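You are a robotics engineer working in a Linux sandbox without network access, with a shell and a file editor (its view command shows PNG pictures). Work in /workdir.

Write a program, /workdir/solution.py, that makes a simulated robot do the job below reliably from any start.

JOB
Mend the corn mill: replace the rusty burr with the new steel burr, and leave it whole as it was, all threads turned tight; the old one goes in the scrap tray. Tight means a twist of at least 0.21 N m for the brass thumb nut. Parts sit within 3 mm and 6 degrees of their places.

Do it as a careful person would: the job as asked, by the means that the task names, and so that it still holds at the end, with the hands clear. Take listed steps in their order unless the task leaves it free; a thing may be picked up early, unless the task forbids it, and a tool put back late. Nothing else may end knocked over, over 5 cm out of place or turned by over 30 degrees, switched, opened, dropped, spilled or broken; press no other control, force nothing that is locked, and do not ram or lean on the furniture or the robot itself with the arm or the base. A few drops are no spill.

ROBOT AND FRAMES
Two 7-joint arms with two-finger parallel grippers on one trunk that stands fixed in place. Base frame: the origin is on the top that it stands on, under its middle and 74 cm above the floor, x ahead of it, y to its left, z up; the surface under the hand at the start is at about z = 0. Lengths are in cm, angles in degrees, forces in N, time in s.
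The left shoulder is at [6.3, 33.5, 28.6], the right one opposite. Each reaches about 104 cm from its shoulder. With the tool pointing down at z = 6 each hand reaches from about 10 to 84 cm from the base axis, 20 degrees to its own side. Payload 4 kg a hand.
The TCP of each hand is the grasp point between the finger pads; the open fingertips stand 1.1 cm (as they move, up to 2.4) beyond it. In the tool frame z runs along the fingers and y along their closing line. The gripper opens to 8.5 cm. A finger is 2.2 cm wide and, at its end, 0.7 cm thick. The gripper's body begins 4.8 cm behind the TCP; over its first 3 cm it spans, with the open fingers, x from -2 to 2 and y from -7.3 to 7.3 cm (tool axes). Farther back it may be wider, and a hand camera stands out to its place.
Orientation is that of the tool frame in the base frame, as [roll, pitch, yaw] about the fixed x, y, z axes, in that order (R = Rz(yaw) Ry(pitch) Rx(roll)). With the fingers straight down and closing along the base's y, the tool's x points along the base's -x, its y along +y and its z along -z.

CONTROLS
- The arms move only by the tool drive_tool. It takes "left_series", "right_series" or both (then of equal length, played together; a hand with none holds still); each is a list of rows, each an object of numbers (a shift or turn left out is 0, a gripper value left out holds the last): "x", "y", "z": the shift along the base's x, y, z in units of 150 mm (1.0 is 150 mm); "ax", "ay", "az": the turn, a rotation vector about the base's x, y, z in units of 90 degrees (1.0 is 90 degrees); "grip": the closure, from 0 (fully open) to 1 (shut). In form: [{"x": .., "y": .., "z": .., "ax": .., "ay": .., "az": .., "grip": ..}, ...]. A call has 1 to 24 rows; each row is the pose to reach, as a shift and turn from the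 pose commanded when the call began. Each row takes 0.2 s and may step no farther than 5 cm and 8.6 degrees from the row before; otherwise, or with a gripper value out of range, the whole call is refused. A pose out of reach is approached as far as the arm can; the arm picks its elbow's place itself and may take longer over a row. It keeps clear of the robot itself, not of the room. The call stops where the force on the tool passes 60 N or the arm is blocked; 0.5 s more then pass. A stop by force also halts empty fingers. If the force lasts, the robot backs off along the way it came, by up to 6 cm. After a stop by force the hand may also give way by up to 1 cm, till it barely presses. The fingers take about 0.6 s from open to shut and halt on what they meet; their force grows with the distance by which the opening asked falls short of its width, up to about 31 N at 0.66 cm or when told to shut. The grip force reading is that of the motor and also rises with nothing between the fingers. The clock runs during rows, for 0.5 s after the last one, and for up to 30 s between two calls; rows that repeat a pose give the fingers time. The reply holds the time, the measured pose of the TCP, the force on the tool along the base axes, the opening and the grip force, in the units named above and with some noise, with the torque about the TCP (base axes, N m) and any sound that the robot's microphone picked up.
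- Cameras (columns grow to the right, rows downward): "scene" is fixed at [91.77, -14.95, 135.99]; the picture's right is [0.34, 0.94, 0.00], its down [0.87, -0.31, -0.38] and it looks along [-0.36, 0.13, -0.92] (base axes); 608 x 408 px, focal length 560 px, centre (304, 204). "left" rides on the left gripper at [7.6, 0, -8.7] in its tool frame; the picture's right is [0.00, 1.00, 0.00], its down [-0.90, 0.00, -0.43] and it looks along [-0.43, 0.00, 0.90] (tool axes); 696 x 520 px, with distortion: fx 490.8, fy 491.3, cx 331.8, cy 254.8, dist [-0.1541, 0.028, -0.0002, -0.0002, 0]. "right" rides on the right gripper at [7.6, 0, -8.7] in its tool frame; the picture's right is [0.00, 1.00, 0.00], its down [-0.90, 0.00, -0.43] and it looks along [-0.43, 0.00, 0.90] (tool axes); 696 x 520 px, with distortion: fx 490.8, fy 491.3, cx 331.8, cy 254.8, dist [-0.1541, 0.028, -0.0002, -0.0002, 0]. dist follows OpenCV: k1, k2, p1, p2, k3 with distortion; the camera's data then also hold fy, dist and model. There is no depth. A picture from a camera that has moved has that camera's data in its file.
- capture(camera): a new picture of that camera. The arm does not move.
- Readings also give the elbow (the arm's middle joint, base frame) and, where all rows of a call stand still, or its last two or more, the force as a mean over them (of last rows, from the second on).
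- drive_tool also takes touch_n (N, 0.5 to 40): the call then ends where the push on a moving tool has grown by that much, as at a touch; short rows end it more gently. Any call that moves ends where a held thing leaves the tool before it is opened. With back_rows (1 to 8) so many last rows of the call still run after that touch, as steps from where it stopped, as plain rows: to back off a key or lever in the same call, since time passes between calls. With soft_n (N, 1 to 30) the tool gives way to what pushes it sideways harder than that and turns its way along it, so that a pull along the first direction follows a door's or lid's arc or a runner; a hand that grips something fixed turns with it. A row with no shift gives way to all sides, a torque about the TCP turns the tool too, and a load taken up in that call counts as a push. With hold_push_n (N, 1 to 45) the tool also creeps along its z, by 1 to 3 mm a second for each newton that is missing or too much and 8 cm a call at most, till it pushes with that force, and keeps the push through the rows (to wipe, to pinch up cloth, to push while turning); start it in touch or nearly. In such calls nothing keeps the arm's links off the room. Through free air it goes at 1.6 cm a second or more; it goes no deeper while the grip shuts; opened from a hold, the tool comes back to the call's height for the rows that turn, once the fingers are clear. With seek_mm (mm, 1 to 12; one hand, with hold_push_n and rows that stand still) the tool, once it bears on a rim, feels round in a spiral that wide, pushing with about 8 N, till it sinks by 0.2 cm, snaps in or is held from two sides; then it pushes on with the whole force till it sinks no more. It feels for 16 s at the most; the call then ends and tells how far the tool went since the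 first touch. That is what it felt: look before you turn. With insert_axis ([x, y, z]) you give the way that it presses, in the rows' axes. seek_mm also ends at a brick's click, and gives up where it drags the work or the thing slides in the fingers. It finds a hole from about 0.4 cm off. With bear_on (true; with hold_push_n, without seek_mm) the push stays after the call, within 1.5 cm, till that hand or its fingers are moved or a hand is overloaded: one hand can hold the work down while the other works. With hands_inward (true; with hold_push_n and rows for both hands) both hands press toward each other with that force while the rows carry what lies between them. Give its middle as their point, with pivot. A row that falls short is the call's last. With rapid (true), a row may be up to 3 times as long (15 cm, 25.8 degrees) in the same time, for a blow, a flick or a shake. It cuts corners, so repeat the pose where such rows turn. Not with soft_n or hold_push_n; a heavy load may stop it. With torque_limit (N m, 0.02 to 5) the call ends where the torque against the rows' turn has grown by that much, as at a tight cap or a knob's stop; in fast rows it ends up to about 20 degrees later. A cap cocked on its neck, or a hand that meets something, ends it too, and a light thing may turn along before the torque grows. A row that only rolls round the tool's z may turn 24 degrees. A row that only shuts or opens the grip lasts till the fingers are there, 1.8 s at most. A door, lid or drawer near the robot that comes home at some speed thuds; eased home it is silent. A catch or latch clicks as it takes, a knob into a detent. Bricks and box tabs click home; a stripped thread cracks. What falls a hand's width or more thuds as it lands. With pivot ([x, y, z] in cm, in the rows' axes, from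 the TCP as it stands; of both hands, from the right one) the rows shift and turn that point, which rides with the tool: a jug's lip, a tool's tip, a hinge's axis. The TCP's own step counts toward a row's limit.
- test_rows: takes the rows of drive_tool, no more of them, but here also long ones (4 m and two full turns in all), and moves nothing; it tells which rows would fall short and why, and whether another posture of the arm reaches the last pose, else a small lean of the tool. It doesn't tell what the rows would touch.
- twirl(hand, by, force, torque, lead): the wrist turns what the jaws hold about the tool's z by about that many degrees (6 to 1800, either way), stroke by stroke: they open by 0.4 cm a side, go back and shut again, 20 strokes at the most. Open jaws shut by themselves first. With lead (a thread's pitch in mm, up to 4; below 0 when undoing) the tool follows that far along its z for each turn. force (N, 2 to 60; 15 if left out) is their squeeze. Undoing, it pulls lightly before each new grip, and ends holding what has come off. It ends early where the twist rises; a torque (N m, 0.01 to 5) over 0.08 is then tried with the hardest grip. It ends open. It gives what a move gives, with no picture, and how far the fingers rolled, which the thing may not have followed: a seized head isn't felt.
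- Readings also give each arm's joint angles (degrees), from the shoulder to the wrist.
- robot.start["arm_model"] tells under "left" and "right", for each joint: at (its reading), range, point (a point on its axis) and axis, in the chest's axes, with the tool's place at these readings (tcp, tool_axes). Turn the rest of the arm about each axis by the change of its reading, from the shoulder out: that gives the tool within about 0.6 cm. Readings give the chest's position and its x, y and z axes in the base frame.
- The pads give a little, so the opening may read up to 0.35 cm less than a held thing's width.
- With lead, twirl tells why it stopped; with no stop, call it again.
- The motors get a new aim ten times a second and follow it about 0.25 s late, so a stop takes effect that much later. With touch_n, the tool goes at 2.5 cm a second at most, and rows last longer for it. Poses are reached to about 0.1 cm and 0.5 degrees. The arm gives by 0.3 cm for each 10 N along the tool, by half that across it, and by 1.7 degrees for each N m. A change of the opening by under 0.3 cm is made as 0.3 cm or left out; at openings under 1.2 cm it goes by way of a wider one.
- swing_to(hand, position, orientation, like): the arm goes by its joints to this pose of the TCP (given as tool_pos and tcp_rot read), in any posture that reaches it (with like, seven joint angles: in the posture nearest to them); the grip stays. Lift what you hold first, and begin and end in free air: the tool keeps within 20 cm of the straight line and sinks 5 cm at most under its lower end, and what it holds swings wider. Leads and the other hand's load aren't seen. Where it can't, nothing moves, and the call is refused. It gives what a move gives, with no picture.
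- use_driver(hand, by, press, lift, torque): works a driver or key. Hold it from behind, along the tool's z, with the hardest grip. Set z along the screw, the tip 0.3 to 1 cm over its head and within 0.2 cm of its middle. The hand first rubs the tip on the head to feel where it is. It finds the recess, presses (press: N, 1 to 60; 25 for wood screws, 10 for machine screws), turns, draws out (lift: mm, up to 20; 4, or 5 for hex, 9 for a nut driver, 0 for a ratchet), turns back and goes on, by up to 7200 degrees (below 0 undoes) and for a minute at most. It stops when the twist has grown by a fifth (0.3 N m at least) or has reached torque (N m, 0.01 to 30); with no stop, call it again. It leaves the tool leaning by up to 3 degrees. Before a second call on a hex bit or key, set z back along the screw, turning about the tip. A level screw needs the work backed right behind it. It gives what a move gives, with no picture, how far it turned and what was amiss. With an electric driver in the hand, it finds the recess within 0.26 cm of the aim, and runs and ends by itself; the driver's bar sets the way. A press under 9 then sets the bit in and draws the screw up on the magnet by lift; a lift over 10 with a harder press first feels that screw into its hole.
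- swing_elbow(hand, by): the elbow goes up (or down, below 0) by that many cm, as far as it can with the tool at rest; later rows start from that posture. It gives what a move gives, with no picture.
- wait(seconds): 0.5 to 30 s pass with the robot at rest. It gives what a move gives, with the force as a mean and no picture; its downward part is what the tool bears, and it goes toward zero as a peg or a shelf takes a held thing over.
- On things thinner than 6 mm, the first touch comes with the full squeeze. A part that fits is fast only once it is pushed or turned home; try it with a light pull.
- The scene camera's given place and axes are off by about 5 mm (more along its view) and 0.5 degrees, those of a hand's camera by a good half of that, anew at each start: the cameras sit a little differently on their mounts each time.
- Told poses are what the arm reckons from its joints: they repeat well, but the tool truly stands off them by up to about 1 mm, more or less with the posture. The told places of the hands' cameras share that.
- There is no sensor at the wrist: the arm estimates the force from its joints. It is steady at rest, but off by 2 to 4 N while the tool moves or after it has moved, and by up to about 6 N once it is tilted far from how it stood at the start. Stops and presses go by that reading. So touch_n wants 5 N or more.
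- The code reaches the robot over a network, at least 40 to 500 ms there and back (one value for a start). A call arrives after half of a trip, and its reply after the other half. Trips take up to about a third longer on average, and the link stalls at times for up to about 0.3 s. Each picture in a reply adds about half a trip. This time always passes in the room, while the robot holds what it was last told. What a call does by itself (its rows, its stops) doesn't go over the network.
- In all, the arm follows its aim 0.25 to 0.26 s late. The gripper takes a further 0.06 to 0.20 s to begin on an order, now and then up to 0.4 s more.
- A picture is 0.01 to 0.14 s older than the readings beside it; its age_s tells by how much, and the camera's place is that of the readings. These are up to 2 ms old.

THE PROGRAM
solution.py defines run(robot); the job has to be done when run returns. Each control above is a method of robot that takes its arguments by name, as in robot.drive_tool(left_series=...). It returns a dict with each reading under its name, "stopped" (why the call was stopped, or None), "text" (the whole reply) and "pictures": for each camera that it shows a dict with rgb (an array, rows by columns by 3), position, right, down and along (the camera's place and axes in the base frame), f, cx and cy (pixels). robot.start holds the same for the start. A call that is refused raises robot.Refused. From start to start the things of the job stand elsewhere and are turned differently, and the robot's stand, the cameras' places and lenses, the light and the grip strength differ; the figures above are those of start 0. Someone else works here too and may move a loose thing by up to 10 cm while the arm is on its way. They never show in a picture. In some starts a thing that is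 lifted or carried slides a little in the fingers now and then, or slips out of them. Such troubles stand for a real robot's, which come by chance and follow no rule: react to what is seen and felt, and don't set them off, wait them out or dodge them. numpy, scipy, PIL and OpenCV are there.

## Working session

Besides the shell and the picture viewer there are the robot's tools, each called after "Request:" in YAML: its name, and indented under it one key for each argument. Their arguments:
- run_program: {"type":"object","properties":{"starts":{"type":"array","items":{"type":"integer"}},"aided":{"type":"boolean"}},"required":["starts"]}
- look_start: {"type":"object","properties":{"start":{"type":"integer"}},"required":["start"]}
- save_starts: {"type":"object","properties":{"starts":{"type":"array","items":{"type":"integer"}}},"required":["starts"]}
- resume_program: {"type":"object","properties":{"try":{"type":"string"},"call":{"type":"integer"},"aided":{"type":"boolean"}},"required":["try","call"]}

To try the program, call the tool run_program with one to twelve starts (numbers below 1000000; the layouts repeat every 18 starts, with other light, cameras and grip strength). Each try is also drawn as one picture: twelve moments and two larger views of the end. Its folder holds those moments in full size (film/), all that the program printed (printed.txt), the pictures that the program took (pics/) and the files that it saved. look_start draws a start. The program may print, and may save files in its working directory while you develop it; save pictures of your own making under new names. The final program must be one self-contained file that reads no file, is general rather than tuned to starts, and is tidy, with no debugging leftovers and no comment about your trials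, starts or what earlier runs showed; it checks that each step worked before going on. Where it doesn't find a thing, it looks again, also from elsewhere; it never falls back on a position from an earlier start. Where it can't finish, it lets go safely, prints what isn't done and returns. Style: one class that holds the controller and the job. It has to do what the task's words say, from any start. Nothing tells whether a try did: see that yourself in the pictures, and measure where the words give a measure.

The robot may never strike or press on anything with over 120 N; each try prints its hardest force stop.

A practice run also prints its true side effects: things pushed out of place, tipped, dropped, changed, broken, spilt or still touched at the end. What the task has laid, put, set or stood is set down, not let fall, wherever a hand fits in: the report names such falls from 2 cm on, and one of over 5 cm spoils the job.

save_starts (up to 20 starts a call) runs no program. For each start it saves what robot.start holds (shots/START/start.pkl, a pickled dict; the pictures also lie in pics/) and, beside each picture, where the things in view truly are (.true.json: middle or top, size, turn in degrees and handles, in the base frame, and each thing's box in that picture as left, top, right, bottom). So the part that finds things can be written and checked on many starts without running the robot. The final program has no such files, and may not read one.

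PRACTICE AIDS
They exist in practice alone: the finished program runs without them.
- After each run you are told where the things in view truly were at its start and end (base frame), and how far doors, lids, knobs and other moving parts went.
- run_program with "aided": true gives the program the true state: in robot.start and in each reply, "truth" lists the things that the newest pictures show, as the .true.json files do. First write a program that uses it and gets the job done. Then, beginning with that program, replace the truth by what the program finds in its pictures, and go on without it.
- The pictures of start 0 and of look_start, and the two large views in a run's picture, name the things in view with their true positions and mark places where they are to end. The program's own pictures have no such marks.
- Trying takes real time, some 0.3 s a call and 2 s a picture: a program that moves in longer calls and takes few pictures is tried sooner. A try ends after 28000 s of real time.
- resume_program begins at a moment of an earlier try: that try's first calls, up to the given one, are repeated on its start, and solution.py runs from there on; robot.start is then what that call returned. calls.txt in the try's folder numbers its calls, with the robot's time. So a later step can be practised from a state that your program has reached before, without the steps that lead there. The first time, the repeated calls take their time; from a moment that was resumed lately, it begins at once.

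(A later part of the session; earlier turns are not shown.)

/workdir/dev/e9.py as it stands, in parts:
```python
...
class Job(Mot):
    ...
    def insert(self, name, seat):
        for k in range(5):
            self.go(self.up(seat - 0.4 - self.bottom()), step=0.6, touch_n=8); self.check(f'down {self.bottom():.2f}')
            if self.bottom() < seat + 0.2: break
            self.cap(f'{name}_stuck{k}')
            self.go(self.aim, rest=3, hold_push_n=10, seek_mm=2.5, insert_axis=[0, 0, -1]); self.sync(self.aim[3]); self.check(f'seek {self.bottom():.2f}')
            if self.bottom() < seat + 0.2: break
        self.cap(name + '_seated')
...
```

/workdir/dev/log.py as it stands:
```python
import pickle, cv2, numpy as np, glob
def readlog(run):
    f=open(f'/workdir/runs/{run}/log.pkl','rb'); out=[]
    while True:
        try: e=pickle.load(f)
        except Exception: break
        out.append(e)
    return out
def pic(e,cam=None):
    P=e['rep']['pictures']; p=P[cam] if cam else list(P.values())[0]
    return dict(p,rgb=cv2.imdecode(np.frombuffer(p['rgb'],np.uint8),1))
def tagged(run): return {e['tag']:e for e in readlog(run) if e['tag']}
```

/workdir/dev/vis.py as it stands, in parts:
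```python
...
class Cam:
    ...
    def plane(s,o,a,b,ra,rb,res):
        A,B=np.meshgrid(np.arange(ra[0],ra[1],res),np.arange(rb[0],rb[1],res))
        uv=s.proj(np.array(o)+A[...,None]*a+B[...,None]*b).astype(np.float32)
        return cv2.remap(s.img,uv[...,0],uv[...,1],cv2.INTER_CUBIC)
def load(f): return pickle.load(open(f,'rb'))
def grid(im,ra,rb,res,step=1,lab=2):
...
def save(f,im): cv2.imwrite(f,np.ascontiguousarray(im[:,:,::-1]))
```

View /workdir/view/a.png

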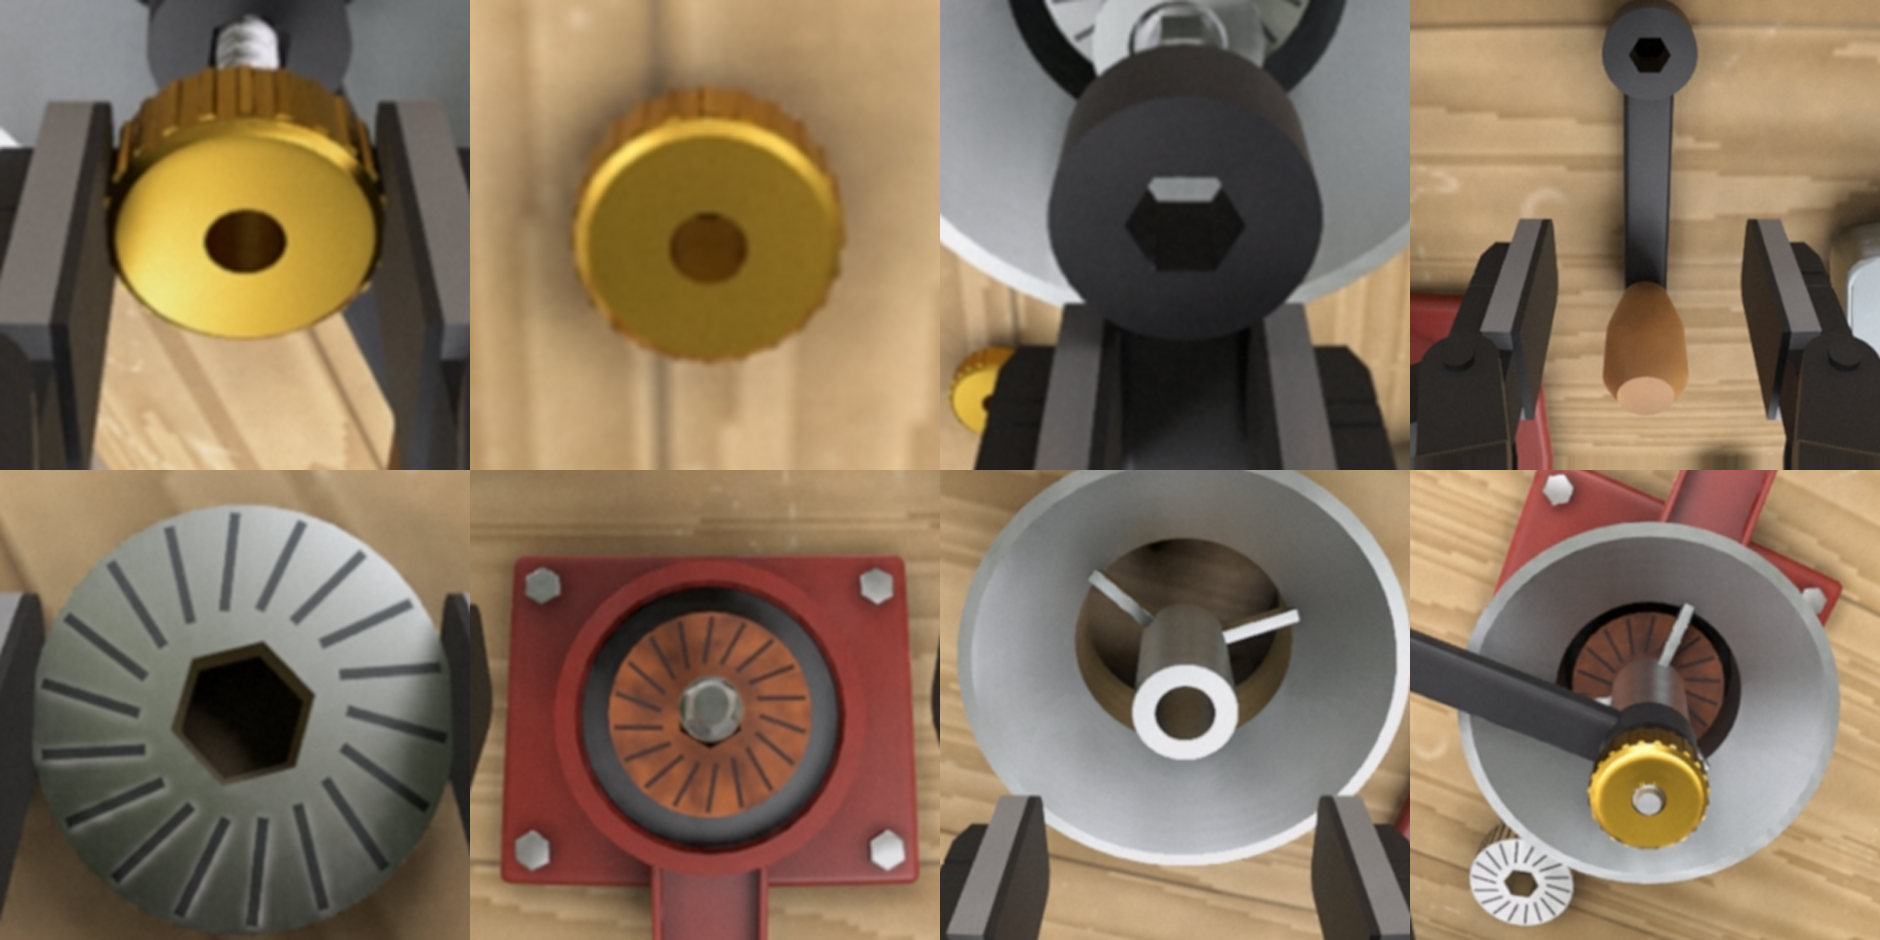

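```bash
cd /workdir && cat > /tmp/z.py <<'E'
import sys; sys.path.insert(0,'dev')
from log import *
from vis import *
T=tagged('009_start8'); ims=[]
def tr(t,n): return [x for x in T[t]['rep']['truth'] if x['name']==n][0]
def U(a): return np.array([np.cos(np.radians(a)),np.sin(np.radians(a)),0])
def pl(t,o,yaw,r,step=1):
    res=2*r/620; im=Cam(pic(T[t])).plane(o,U(yaw),-U(yaw+90),(-r,r),(-r,r),res)[:620,:620]; ims.append(grid(im,(-r,r),(-r,r),res,step,1 if r<6 else 2))
pl('old_pre',[53,-27,0.8],0,11)
pl('old_pre',[53,-27,6.8],0,5.2)
b=tr('burr_fetch_grip','steel burr'); pl('burr_fetch_grip',b['centre'][:2]+[2.2],b['yaw'],3.1,0.5)
c=tr('crank_look','mill crank'); pl('crank_look',c['centre'][:2]+[0.7],c['yaw'],7.5)
h=tr('hopper_look','mill hopper'); pl('hopper_look',h['centre'][:2]+[2.9],h['yaw'],5.2)
s=tr('old_tray_left','scrap'); pl('old_tray_left',s['top'][:2]+[2.5],s['yaw'],8)
print(b,c,h,s,[x['name'] for x in T['survey']['rep']['truth']])
save('view/a.png',np.vstack([np.hstack(ims[:3]),np.hstack(ims[3:])]))
E
python3 /tmp/z.py
```

```text
{'name': 'steel burr', 'centre': [54.2, -12.4, 1.1], 'size': [5.5, 5.6, 2.2], 'yaw': -76.0, 'tilt': 0, 'foot_top_z': [0.0, 2.2]} {'name': 'mill crank', 'centre': [65.0, -15.8, 2.7], 'size': [12.6, 2.8, 5.4], 'yaw': -91.0, 'tilt': 0, 'foot_top_z': [0.0, 5.4]} {'name': 'mill hopper', 'centre': [35.1, -20.9, 3.8], 'size': [12.4, 12.4, 7.6], 'yaw': 4.0, 'tilt': 0, 'foot_top_z': [0.0, 7.7]} {'name': 'scrap', 'top': [79.0, -22.0, 0.4], 'size': [12.4, 10.4], 'yaw': 10.0} ['steel burr', 'mill hopper', 'mill crank', 'brass thumb nut', 'rusty burr', 'scrap']
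```

View /workdir/view/a.png

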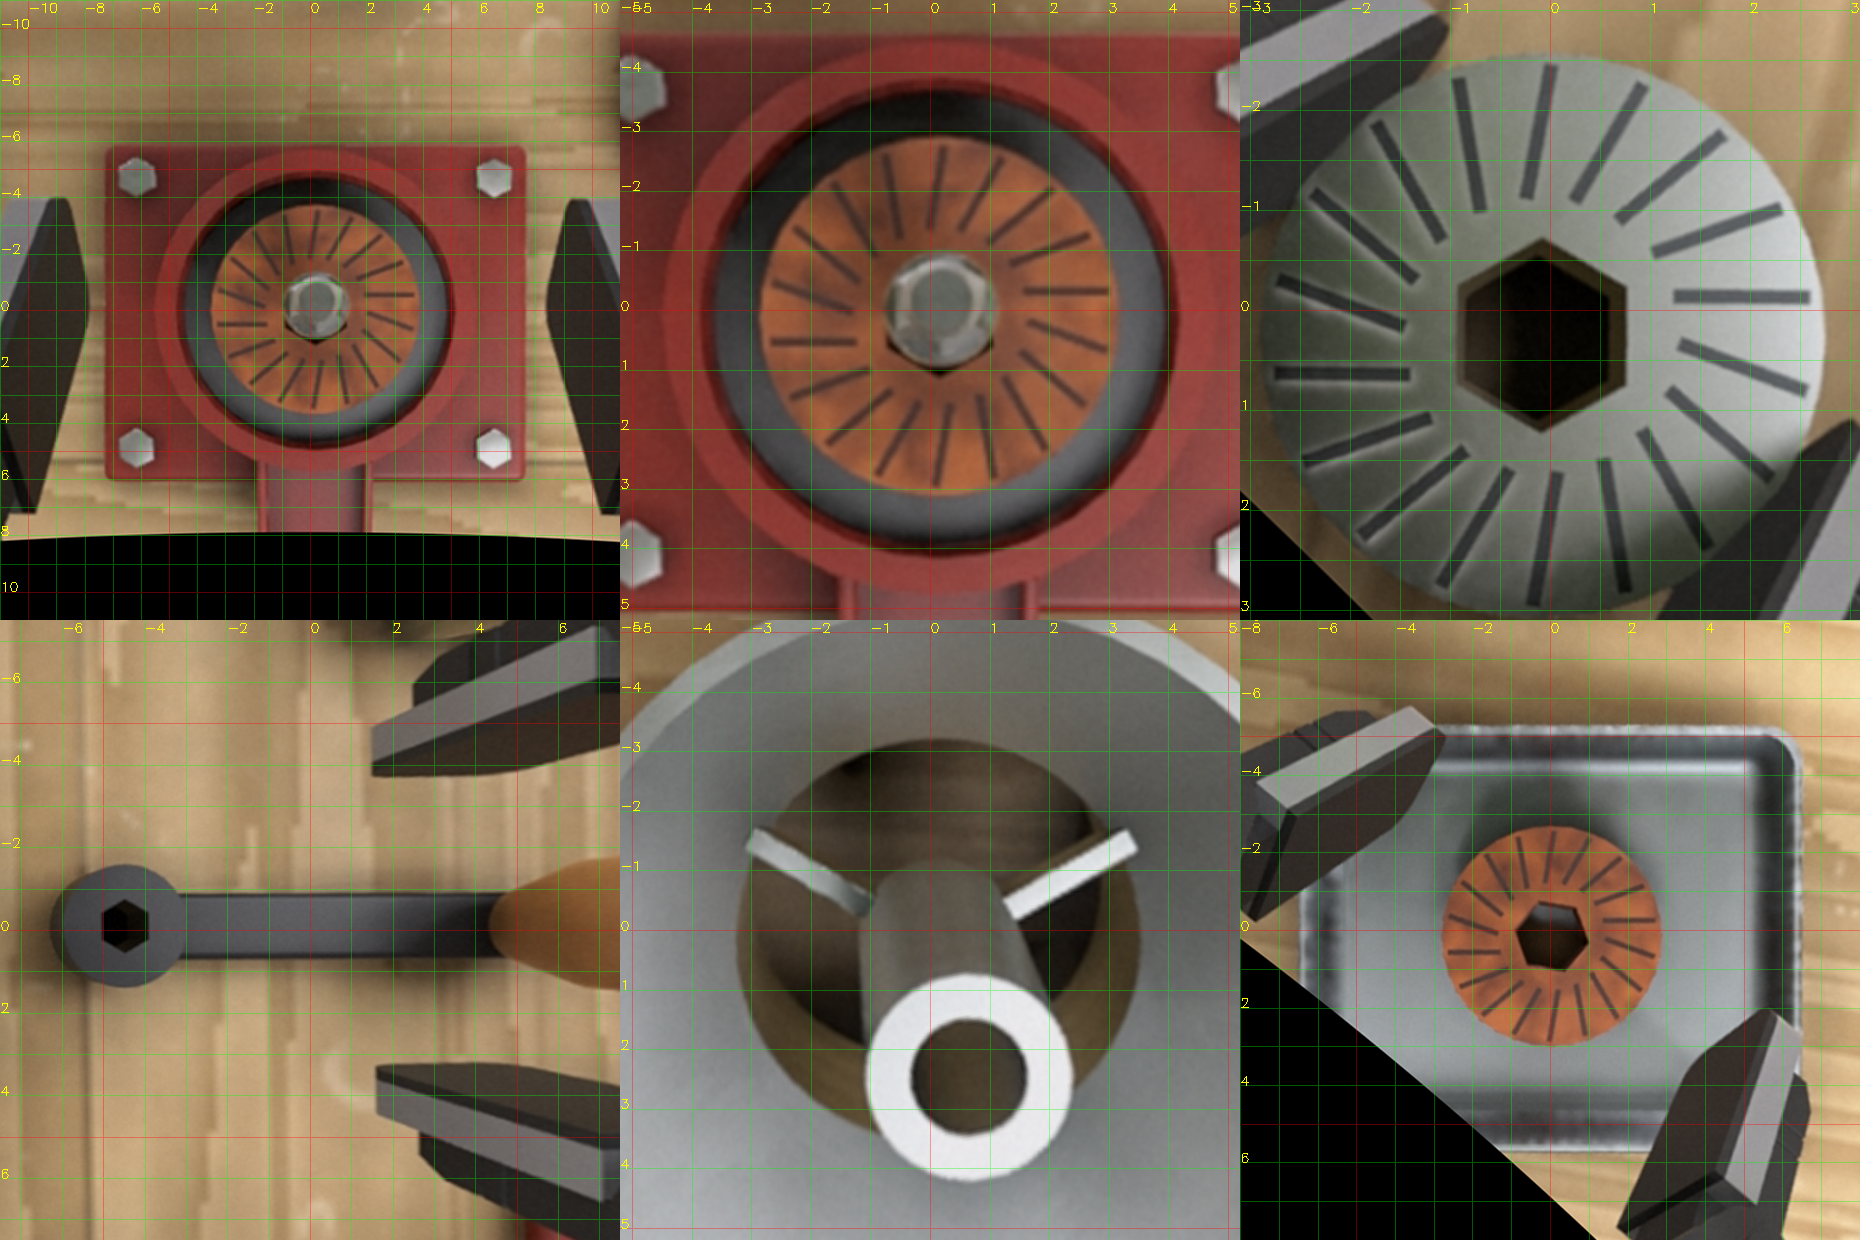

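```bash
cd /workdir && mkdir -p src && cat > dev/fit0.py <<'E'
from types import SimpleNamespace
import cv2, numpy as np
from scipy.spatial.transform import Rotation
UP=np.array([0,0,1.])
def unit(az):
    return np.array([np.cos(np.radians(az)), np.sin(np.radians(az)), 0.0])
def yawed(yaw): return Rotation.from_euler('z',yaw,degrees=True).as_matrix()
def ring(radius, z, wall=0, x=0.0, y=0.0, count=36):
    a=np.arange(count)*360/count
    return np.array([[*(radius*unit(k)+[x,y,z]),*unit(k+90),*(wall*unit(k) if wall else UP)] for k in a])
def line(a,b,count=4):
    a,b=np.array(a,float),np.array(b,float); d=(b-a)/np.linalg.norm(b-a)
    return np.array([[*(a+(b-a)*(k+0.5)/count),*d,*UP] for k in range(count)])
def around(edges,n,first=0):
    return np.vstack([(edges.reshape(-1,3)@yawed(first+k*360/n).T).reshape(-1,9) for k in range(n)])
def hexagon(af,z,count=5,first=0): return around(line((af/2,-af/4.2,z),(af/2,af/4.2,z),count),6,first)
def stripe(x0,x1,y,w,z,count): return np.vstack([line((x0,y+s*w/2,z),(x1,y+s*w/2,z),count) for s in(-1,1)])
def box(a,b,z,count=10,c=0.6): return np.vstack([around(line((a/2,c-b/2,z),(a/2,b/2-c,z),count),2),around(line((c-a/2,b/2,z),(a/2-c,b/2,z),count),2)])
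def moved(edges,d): return edges+[*d,0,0,0,0,0,0]
def view_of(p,mount=np.zeros(6)):
    img=cv2.GaussianBlur(np.asarray(p['rgb'],np.float32),(0,0),0.7)
    gx,gy=cv2.Sobel(img,-1,1,0,scale=1/8),cv2.Sobel(img,-1,0,1,scale=1/8)
    J=cv2.GaussianBlur(np.dstack([(gx*gx).sum(2),(gy*gy).sum(2),(gx*gy).sum(2)]),(0,0),0.8)
    grain=np.dstack([J[...,1]-J[...,0],-2*J[...,2]])/(J[...,0]+J[...,1]+60)[...,None]
    v=SimpleNamespace(img=img,grain=grain,pos=np.array(p['position'],float),axes=Rotation.from_matrix(np.array([p['right'],p['down'],p['along']]).T).as_matrix(),
        focal=np.array([p['f'],p.get('fy',p['f'])]),centre=np.array([p['cx'],p['cy']]),dist=np.array(p.get('dist',np.zeros(5)),float))
    return remounted(v,mount)
def remounted(v,m):
    return SimpleNamespace(**dict(vars(v),pos=v.pos+v.axes@m[:3],axes=v.axes@Rotation.from_rotvec(m[3:],degrees=True).as_matrix()))
def project(v,P):
    c=(P-v.pos)@v.axes; xy=c[...,:2]/np.maximum(c[...,2:],1e-3); x,y=xy[...,0],xy[...,1]; r=np.minimum(x*x+y*y,1.5); k1,k2,p1,p2,k3=v.dist
    g=1+r*(k1+r*(k2+r*k3))
    return np.stack([x*g+2*p1*x*y+p2*(r+2*x*x),y*g+p1*(r+2*y*y)+2*p2*x*y],-1)*v.focal+v.centre
def sample(img,uv):
    m=np.clip(uv,-9,9999).astype(np.float32).reshape(uv.shape[0],-1,2)
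    return cv2.remap(img,m,None,cv2.INTER_LINEAR).reshape(uv.shape[:-1]+img.shape[2:])
def match(v,edges,p,R,reach):
    P=edges[:,:3]@R.T+p; uv=project(v,P); t=project(v,P+0.02*edges[:,3:6]@R.T)-uv; t/=np.linalg.norm(t,axis=1)[:,None]+1e-12; n=t[:,::-1]*[1,-1]
    h,w=v.img.shape[:2]; ok=(((v.pos-P)*(edges[:,6:]@R.T)).sum(1)>0.15*np.linalg.norm(v.pos-P,axis=1))&(uv>reach+3).all(1)&(uv<[w-reach-4,h-reach-4]).all(1)
    s=np.arange(-reach-1,reach+1.01,0.5); G=uv[:,None]+s[:,None]*n[:,None]
    prof=sum(sample(v.img,G+k*t[:,None]) for k in(-1.5,0,1.5))/3
    g=np.linalg.norm(prof[:,2:]-prof[:,:-2],axis=2); a,b,c=g[:,:-2],g[:,1:-1],g[:,2:]; s=s[2:-2]
    f=sample(v.grain,G[:,2:-2]); along=(f[...,0]*(t[:,0]**2-t[:,1]**2)[:,None]+f[...,1]*(2*t[:,0]*t[:,1])[:,None])/(np.linalg.norm(f,axis=2)+1e-9)
    q=((b>=a)&(b>c)&(along>0.8))*b*b/(b*b+25)
    i=np.argmax(q*np.exp(-(s/reach)**2),axis=1); k=np.arange(len(i))
    off=s[i]+0.25*(a-c)[k,i]/np.minimum((a-2*b+c)[k,i],-1e-6)*(q[k,i]>0)
    return uv+off[:,None]*n,n,q[k,i]*ok,ok
def refine(views,edges,p,R,sigma,mount_sigma=np.zeros(6),reaches=(5,4,3,2,2)):
    S=np.r_[sigma,mount_sigma].astype(float); free=np.flatnonzero(S); x=np.zeros(12)
    def state(x): return [remounted(v,x[6:]) for v in views],p+x[:3],Rotation.from_rotvec(x[3:6],degrees=True).as_matrix()@R
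    for reach in reaches:
        V,q,Q=state(x); M=[match(v,edges,q,Q,reach) for v in V]; w=np.concatenate([m[2] for m in M])
        def miss(x):
            V,q,Q=state(x); return np.concatenate([((project(v,edges[:,:3]@Q.T+q)-m[0])*m[1]).sum(1) for v,m in zip(V,M)])
        r=miss(x); J=np.array([miss(x+np.eye(12)[i]*S[i]*0.01)-r for i in free]).T*100; d=np.zeros(len(free))
        for _ in range(4):
            W=0.3*w/(1+((r+J@d)/(0.3*reach))**2)**2
            d=np.linalg.solve(J.T@(W[:,None]*J)+np.eye(len(free)),-J.T@(W*r)-x[free]/S[free])
        x[free]+=d*S[free]
    r=miss(x); ok=np.concatenate([m[3] for m in M]); V,q,Q=state(x)
    return SimpleNamespace(p=q,R=Q,yaw=np.degrees(np.arctan2(Q[1,0],Q[0,0])),tilt=np.degrees(np.arccos(min(1,Q[2,2]))),mount=x[6:],r=r,w=w,score=(w*(abs(r)<1.2)).sum()/max(ok.sum(),0.4*len(ok)))
def draw(v,edges,p,R,half=None,size=470):
    uv=project(v,edges[:,:3]@R.T+p); c=(uv.max(0)+uv.min(0))/2; half=half or int(min(260,(uv.max(0)-uv.min(0)).max()/2+12)); c=np.clip(c,[half,half],[696-half,520-half]) 
    im=cv2.getRectSubPix(v.img.astype(np.uint8),(2*half,2*half),tuple(map(float,c))); k=size/(2*half); im=cv2.resize(im,(size,size),interpolation=cv2.INTER_CUBIC)
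    f,n,w,ok=match(v,edges,p,R,2)
    for a,b,ww,o in zip(uv,f,w,ok):
        if o: cv2.circle(im,tuple(map(int,((a-c+half)*k-0.5)*8)),10,(0,255,0) if ww>0.3 and np.linalg.norm(a-b)<1.2 else (255,0,255),-1,cv2.LINE_AA,3)
    return im
E
cat > dev/dims.py <<'E'
import sys; sys.path.insert(0,'/workdir/dev')
from fit0 import *
from log import *
import pickle
D=dict(n_r=1.42,n_h=0.42,n_z=1.8,n_kr=1.53,n_kz=0.6,c_r=1.4,c_z=1.6,c_af=1.08,c_bw=1.6,c_bz=0.6,c_kr=0.7,c_kz=5.4,c_kx=10,c_fz=0.0,
 h_ro=6.2,h_ri=5.9,h_z=5.1,h_zi=5.1,h_tr=3.3,h_tz=2.2,h_uo=1.3,h_ui=0.75,h_uz=7.7,h_sw=0.3,h_sz=3.3,b_r=2.8,b_af=1.68,b_gy=0.39,b_gw=0.14,b_z=2.2,
 m_a=15,m_b=12,m_z=0.6,m_bx=6.35,m_by=4.8,m_baf=1.2,m_bz=1.3,m_co=4.6,m_ci=3.95,m_cz=6.8,t_a=13.1,t_b=11.1,t_z=2.5,s_r=0.35,s_z=17.4)
def models(D):
    d=SimpleNamespace(**D)
    return dict(nut=np.vstack([ring(d.n_r,d.n_z),ring(d.n_h,d.n_z),ring(d.n_kr,d.n_kz,1)]),
     crank=np.vstack([ring(d.c_r,d.c_z),ring(d.c_r,d.c_fz,1),hexagon(d.c_af,d.c_z),stripe(1.8,8.5,0,d.c_bw,d.c_bz,14),ring(d.c_kr,d.c_kz,x=d.c_kx,count=16)]),
     hopper=np.vstack([ring(d.h_ro,d.h_z,count=60),ring(d.h_ri,d.h_zi),ring(d.h_tr,d.h_tz),ring(d.h_uo,d.h_uz,count=24),ring(d.h_ui,d.h_uz,count=24),around(stripe(1.6,3.3,0,d.h_sw,d.h_sz,5),3,30)]),
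     burr=np.vstack([ring(d.b_r,d.b_z,count=60),hexagon(d.b_af,d.b_z),around(stripe(1.5,2.5,d.b_gy,d.b_gw,d.b_z,2),18)]),
     base=np.vstack([box(d.m_a,d.m_b,d.m_z,14),*[moved(hexagon(d.m_baf,d.m_bz,2),(i*d.m_bx,j*d.m_by,0)) for i in(-1,1) for j in(-1,1)]]),
     cup=np.vstack([ring(d.m_co,d.m_cz),ring(d.m_ci,d.m_cz)]),tip=ring(d.s_r,d.s_z,count=20),
     tray=box(d.t_a,d.t_b,d.t_z,14,1.2))
def mill(E): return np.vstack([E['base'],moved(E['hopper'],(0,0,6.2)),moved(E['crank'],(0,0,14)),moved(E['nut'],(0,0,15.6))])
N={'nut':'brass thumb nut','crank':'mill crank','hopper':'mill hopper','old':'rusty burr','burr':'steel burr','tray':'scrap'}
def true(e,name):
    T={t['name']:t for t in e['rep']['truth']}
    if N[name] not in T: return None
    t=T[N[name]]; yaw=t['yaw']
    if name=='tray': return np.array(t['top'])*[1,1,0],yaw,0
    c=np.array(t['centre'],float)
    if name=='crank':
        s=np.radians(t['tilt']); c=c-(4.9*np.cos(s)+2.7*np.sin(s))*unit(yaw)-[0,0,2.7*np.cos(s)-4.9*np.sin(s)]
    else: c[2]-={'nut':0.9,'hopper':3.85}.get(name,1.1)
    return c,yaw,t['tilt']
STARTS=(0,1,2,3,5,6,8,11,14)
if __name__=='__main__':
    import os
    if os.path.exists('/workdir/dev/dims.pkl'): D.update(pickle.load(open('/workdir/dev/dims.pkl','rb')))
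    E=models(D); ims=[]; cal={}
    for s in STARTS:
        T=tagged(f'009_start{s}'); p,yaw,_=true(T['cal0'],'hopper'); p[2]=0
        V=[view_of(pic(T[t])) for t in('survey','cal0','cal1','cal2')]
        f=refine(V,mill(E),p,yawed(yaw),[1,1,.5,0,0,2],[.3]*3+[.3]*3,reaches=(14,12,10,8,6,4,3,2,2))
        print(s,np.round(f.p-p,2),round(f.yaw-yaw,2),np.round(f.mount,2),round(f.score,2)); cal[s]=(f.mount,f.p,f.yaw)
        if s in(2,8): ims+=[draw(remounted(v,f.mount),mill(E),f.p,f.R) for v in V]
    pickle.dump(cal,open('/workdir/dev/cal.pkl','wb'))
    cv2.imwrite('/workdir/view/a.png',np.vstack([np.hstack(ims[:4]),np.hstack(ims[4:])])[:,:,::-1])
E
time python3 dev/dims.py
```

```text
0 [0.06 0.01 0.02] -0.01 [-0.07  0.01 -0.1  -0.14 -0.1  -0.14] 0.32
1 [-0.04 -0.09 -0.05] 0.14 [-0.2   0.14  0.33  0.24  0.05 -0.27] 0.32
2 [-0.01 -0.1  -0.04] 0.11 [0.02 0.04 0.16 0.08 0.03 0.03] 0.36
3 [ 0.03 -0.02  0.01] -0.03 [-0.02  0.1   0.22  0.08 -0.11 -0.11] 0.35
5 [0.06 0.07 0.04] 0.36 [ 0.1  -0.06  0.29  0.2   0.25  0.06] 0.32
6 [ 0.02 -0.08 -0.03] 0.16 [-0.23 -0.03  0.13  0.01 -0.04 -0.29] 0.34
8 [-0.01  0.02  0.14] 0.1 [-0.11 -0.1   0.03  0.04 -0.06 -0.01] 0.34
11 [ 0.04 -0.01 -0.01] 0.08 [-0.09 -0.01  0.25  0.15  0.32 -0.03] 0.33
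14 [ 0.03  0.03 -0.08] 0.04 [ 0.07  0.02 -0.01  0.1   0.06  0.16] 0.37
real	0m2.681s
user	0m2.596s
sys	0m0.234s
```

View /workdir/view/a.png

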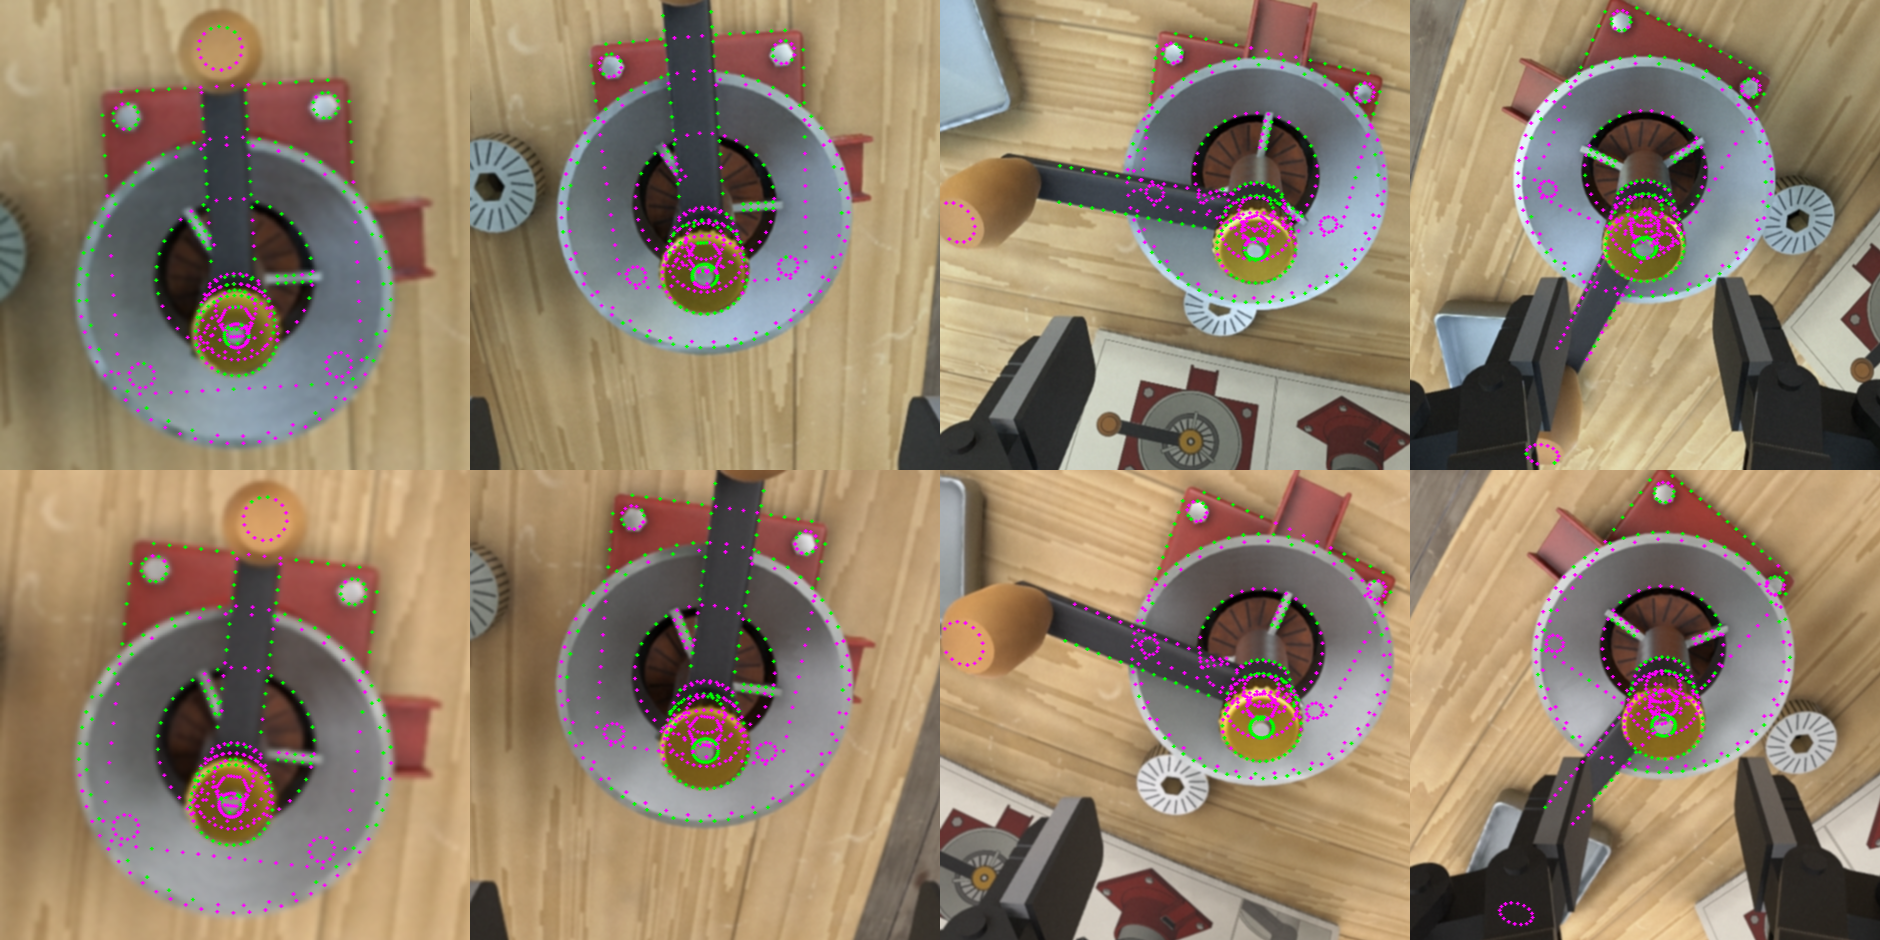

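```bash
cd /workdir && cat > dev/dims2.py <<'E'
from dims import *
import os
cal=pickle.load(open('/workdir/dev/cal.pkl','rb'))
if os.path.exists('/workdir/dev/dims.pkl'): D.update(pickle.load(open('/workdir/dev/dims.pkl','rb')))
def allm(D):
    E=models(D); h=E['hopper']; c=E['crank']
    E['mill']=np.vstack([E['base'],moved(np.r_[h[:132],h[180:]],(0,0,6.2)),moved(c[102:],(0,0,14)),moved(E['nut'],(0,0,15.6))]); E['open']=np.vstack([E['base'],E['cup'],E['tip']]); E['old']=E['burr']; return E
USE=dict(mill='survey cal0 cal1 cal2',nut='nut_park_left nut_look nut_fetch_grip nut_hover2',crank='crank_park_left crank_look crank_fetch_grip old_pre',hopper='hopper_pre hopper_off_grip hopper_park_left hopper_look hopper_fetch_grip',burr='burr_look burr_fetch_grip old_pre',old='old_tray_left old_lifted',open='old_pre burr_done hopper_park_left',tray='survey old_tray_left old_tray_over')
obs=[]
for si,s in enumerate(STARTS):
    T=tagged(f'009_start{s}'); M,yaw,_=true(T['cal0'],'hopper'); M[2]=0; VV={}
    for name,tags in USE.items():
        for t in tags.split():
            if t not in T or (s==0 and t=='burr_fetch_grip'): continue
            x=(M,yaw,0) if name in('mill','open') else true(T[t],name)
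            if x is None or x[2]>0: continue
            p=x[0].copy()
            if abs(p[2])<0.15: p[2]=0
            if t not in VV: VV[t]=view_of(pic(T[t])); VV[t].img=VV[t].img.astype(np.float32); VV[t].grain=VV[t].grain.astype(np.float32)
            obs.append(SimpleNamespace(si=si,s=s,t=t,name=name,v=VV[t],p=p,yaw=x[1],x=np.zeros(4)))
mounts=np.array([cal[s][0] for s in STARTS]); keys=list(D); d0=np.array([D[k] for k in keys],float); d=d0.copy(); nd=len(d); nm=mounts.size
fixed={'b_z','n_z','c_z','c_fz','h_uz','c_kx','s_z'}
for reach in (6,6,5,4,3,3,2,2,2):
    E=allm(dict(zip(keys,d))); Ed=[allm(dict(zip(keys,d+0.01*np.eye(nd)[i]))) for i in range(nd)]
    n=nd+nm+4*len(obs); H=np.zeros((n,n)); g=np.zeros(n); sc={}
    for k,o in enumerate(obs):
        def st(x,m): return remounted(o.v,m),o.p+x[:3],yawed(o.yaw+x[3])
        v,p,R=st(o.x,mounts[o.si]); e=E[o.name]; f,nn,w,ok=match(v,e,p,R,reach)
        def res(e,x,m): v,p,R=st(x,m); return ((project(v,e[:,:3]@R.T+p)-f)*nn).sum(1)
        m=mounts[o.si]; r=res(e,o.x,m); cols=[];J=[]
        for i in range(nd):
            if np.abs(Ed[i][o.name]-e).max()>1e-9: cols.append(i); J.append(res(Ed[i][o.name],o.x,m)-r)
        for i in range(6): cols.append(nd+6*o.si+i); J.append(res(e,o.x,m+0.01*np.eye(6)[i])-r)
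        for i in range(4): cols.append(nd+nm+4*k+i); J.append(res(e,o.x+0.01*np.eye(4)[i],m)-r)
        J=np.array(J).T*100; W=0.3*w/(1+(r/(0.4*reach))**2)**2; H[np.ix_(cols,cols)]+=J.T@(W[:,None]*J); g[cols]+=J.T@(W*r)
        o.score=(w*(abs(r)<1.2)).sum()/max(ok.sum(),1); sc.setdefault(o.name,[]).append(o.score)
    sig=np.r_[[1e-3 if k in fixed else 0.3 for k in keys],np.tile([.3]*6,len(STARTS)),np.tile([.07,.07,.03,0.7],len(obs))]; cur=np.r_[d-d0,mounts.ravel(),np.concatenate([o.x for o in obs])]
    dx=np.linalg.solve(H+np.diag(sig**-2),-g-cur*sig**-2); d+=dx[:nd]; mounts+=dx[nd:nd+nm].reshape(-1,6)
    for k,o in enumerate(obs): o.x+=dx[nd+nm+4*k:][:4]
    print(reach,{k:round(float(np.mean(v)),2) for k,v in sc.items()})
D=dict(zip(keys,map(float,d))); print({k:round(v,2) for k,v in D.items()}); pickle.dump(D,open('/workdir/dev/dims.pkl','wb')); print(np.round(mounts,2))
pickle.dump({s:(mounts[i],)+cal[s][1:] for i,s in enumerate(STARTS)},open('/workdir/dev/cal2.pkl','wb'))
for n in USE: X=np.array([o.x for o in obs if o.name==n]); print(n,np.round(X.mean(0),2),np.round(X.std(0),2))
E=allm(D); ims=[]
for n,t in(('nut','nut_hover2'),('nut','nut_look'),('crank','crank_fetch_grip'),('crank','crank_look'),('hopper','hopper_look'),('burr','burr_fetch_grip'),('open','old_pre'),('tray','old_tray_left')):
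    o=[o for o in obs if o.s==8 and o.name==n and o.t==t][0]; ims.append(draw(remounted(o.v,mounts[o.si]),E[n],o.p+o.x[:3],yawed(o.yaw+o.x[3])))
cv2.imwrite('/workdir/view/a.png',np.vstack([np.hstack(ims[:4]),np.hstack(ims[4:])])[:,:,::-1])
E
time python3 dev/dims2.py
```

```text
6 {'mill': 0.34, 'nut': 0.43, 'crank': 0.36, 'hopper': 0.23, 'burr': 0.4, 'old': 0.53, 'open': 0.39, 'tray': 0.31}
6 {'mill': 0.42, 'nut': 0.55, 'crank': 0.62, 'hopper': 0.34, 'burr': 0.66, 'old': 0.81, 'open': 0.54, 'tray': 0.58}
5 {'mill': 0.5, 'nut': 0.63, 'crank': 0.69, 'hopper': 0.49, 'burr': 0.71, 'old': 0.9, 'open': 0.61, 'tray': 0.65}
4 {'mill': 0.53, 'nut': 0.72, 'crank': 0.71, 'hopper': 0.58, 'burr': 0.75, 'old': 0.91, 'open': 0.63, 'tray': 0.67}
3 {'mill': 0.54, 'nut': 0.83, 'crank': 0.74, 'hopper': 0.61, 'burr': 0.76, 'old': 0.91, 'open': 0.65, 'tray': 0.69}
3 {'mill': 0.54, 'nut': 0.88, 'crank': 0.74, 'hopper': 0.62, 'burr': 0.76, 'old': 0.91, 'open': 0.67, 'tray': 0.68}
2 {'mill': 0.55, 'nut': 0.88, 'crank': 0.74, 'hopper': 0.62, 'burr': 0.76, 'old': 0.91, 'open': 0.69, 'tray': 0.68}
2 {'mill': 0.54, 'nut': 0.88, 'crank': 0.74, 'hopper': 0.62, 'burr': 0.77, 'old': 0.91, 'open': 0.69, 'tray': 0.66}
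2 {'mill': 0.54, 'nut': 0.88, 'crank': 0.74, 'hopper': 0.62, 'burr': 0.76, 'old': 0.91, 'open': 0.69, 'tray': 0.66}
{'n_r': 1.35, 'n_h': 0.42, 'n_z': 1.8, 'n_kr': 1.48, 'n_kz': 0.69, 'c_r': 1.4, 'c_z': 1.6, 'c_af': 1.06, 'c_bw': 1.55, 'c_bz': 0.7, 'c_kr': 0.91, 'c_kz': 5.24, 'c_kx': 10.0, 'c_fz': 0.0, 'h_ro': 6.18, 'h_ri': 5.78, 'h_z': 5.27, 'h_zi': 5.85, 'h_tr': 3.33, 'h_tz': 3.05, 'h_uo': 1.3, 'h_ui': 0.74, 'h_uz': 7.7, 'h_sw': 0.4, 'h_sz': 3.41, 'b_r': 2.8, 'b_af': 1.68, 'b_gy': 0.4, 'b_gw': 0.14, 'b_z': 2.2, 'm_a': 14.95, 'm_b': 11.98, 'm_z': 0.65, 'm_bx': 6.2, 'm_by': 4.7, 'm_baf': 1.17, 'm_bz': 1.37, 'm_co': 4.59, 'm_ci': 3.98, 'm_cz': 6.91, 't_a': 12.93, 't_b': 10.98, 't_z': 2.4, 's_r': 0.31, 's_z': 17.4}
[[-0.06 -0.05 -0.12 -0.32 -0.04 -0.11]
 [-0.22  0.18  0.34  0.17 -0.01 -0.12]
 [ 0.1   0.05  0.17  0.01  0.01  0.07]
 [-0.07  0.08  0.21 -0.03 -0.08 -0.09]
 [ 0.15 -0.09  0.32  0.01  0.16  0.11]
 [-0.21 -0.05  0.09 -0.1  -0.07 -0.18]
 [-0.08 -0.22  0.18 -0.22 -0.11  0.  ]
 [-0.01 -0.03  0.28  0.01  0.28 -0.19]
 [ 0.12  0.05 -0.01  0.07  0.01  0.16]]
mill [ 0.01 -0.02 -0.   -0.01] [0.04 0.06 0.01 0.08]
nut [ 0.  0.  0. -0.] [0.04 0.04 0.01 0.  ]
crank [ 0.02 -0.01  0.    0.05] [0.03 0.03 0.   0.15]
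hopper [-0.   -0.    0.   -0.08] [0.03 0.03 0.01 0.13]
burr [-0.01 -0.    0.   -0.04] [0.04 0.04 0.   0.22]
old [ 0.01 -0.   -0.    0.02] [0.04 0.05 0.01 0.17]
open [-0.   -0.02  0.   -0.06] [0.03 0.03 0.   0.06]
tray [ 0.    0.   -0.   -0.06] [0.04 0.04 0.   0.16]Traceback (most recent call last):
  File "/workdir/dev/dims2.py", line 46, in <module>
    o=[o for o in obs if o.s==8 and o.name==n and o.t==t][0]; ims.append(draw(remounted(o.v,mounts[o.si]),E[n],o.p+o.x[:3],yawed(o.yaw+o.x[3])))
      ~~~~~~~~~~~~~~~~~~~~~~~~~~~~~~~~~~~~~~~~~~~~~~~~~~~^^^
IndexError: list index out of range

real	0m15.996s
user	0m14.192s
sys	0m1.971s
```

View /workdir/view/a.png

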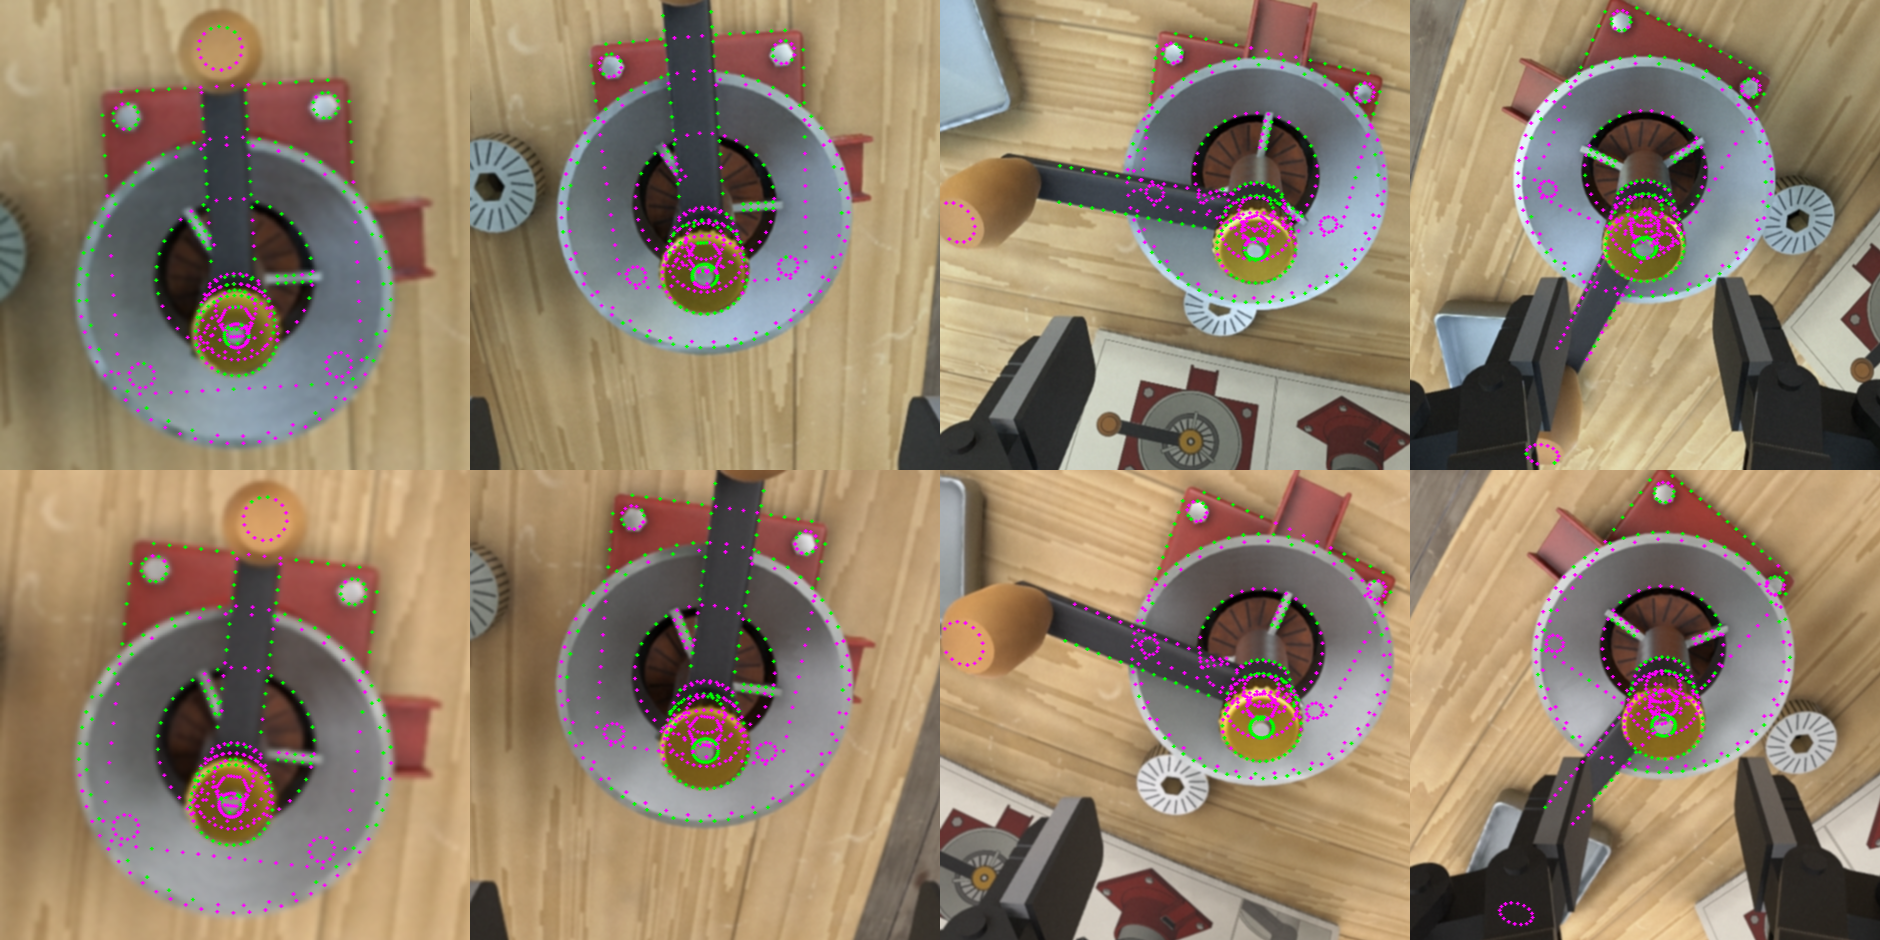

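```bash
cd /workdir && sed -i 's/o.s==8 and o.name==n and o.t==t\]\[0\]/o.name==n and o.t==t][-2]/' dev/dims2.py && python3 dev/dims2.py | sed -n 9,10p
```

```text
2 {'mill': 0.54, 'nut': 0.88, 'crank': 0.74, 'hopper': 0.62, 'burr': 0.77, 'old': 0.91, 'open': 0.69, 'tray': 0.67}
{'n_r': 1.35, 'n_h': 0.42, 'n_z': 1.8, 'n_kr': 1.49, 'n_kz': 0.7, 'c_r': 1.4, 'c_z': 1.6, 'c_af': 1.06, 'c_bw': 1.54, 'c_bz': 0.73, 'c_kr': 0.91, 'c_kz': 5.24, 'c_kx': 10.0, 'c_fz': 0.0, 'h_ro': 6.18, 'h_ri': 5.78, 'h_z': 5.28, 'h_zi': 5.85, 'h_tr': 3.33, 'h_tz': 3.05, 'h_uo': 1.3, 'h_ui': 0.74, 'h_uz': 7.7, 'h_sw': 0.4, 'h_sz': 3.41, 'b_r': 2.8, 'b_af': 1.68, 'b_gy': 0.4, 'b_gw': 0.14, 'b_z': 2.2, 'm_a': 14.94, 'm_b': 11.97, 'm_z': 0.66, 'm_bx': 6.2, 'm_by': 4.7, 'm_baf': 1.17, 'm_bz': 1.37, 'm_co': 4.59, 'm_ci': 3.98, 'm_cz': 6.9, 't_a': 12.87, 't_b': 10.95, 't_z': 2.38, 's_r': 0.3, 's_z': 17.4}
```

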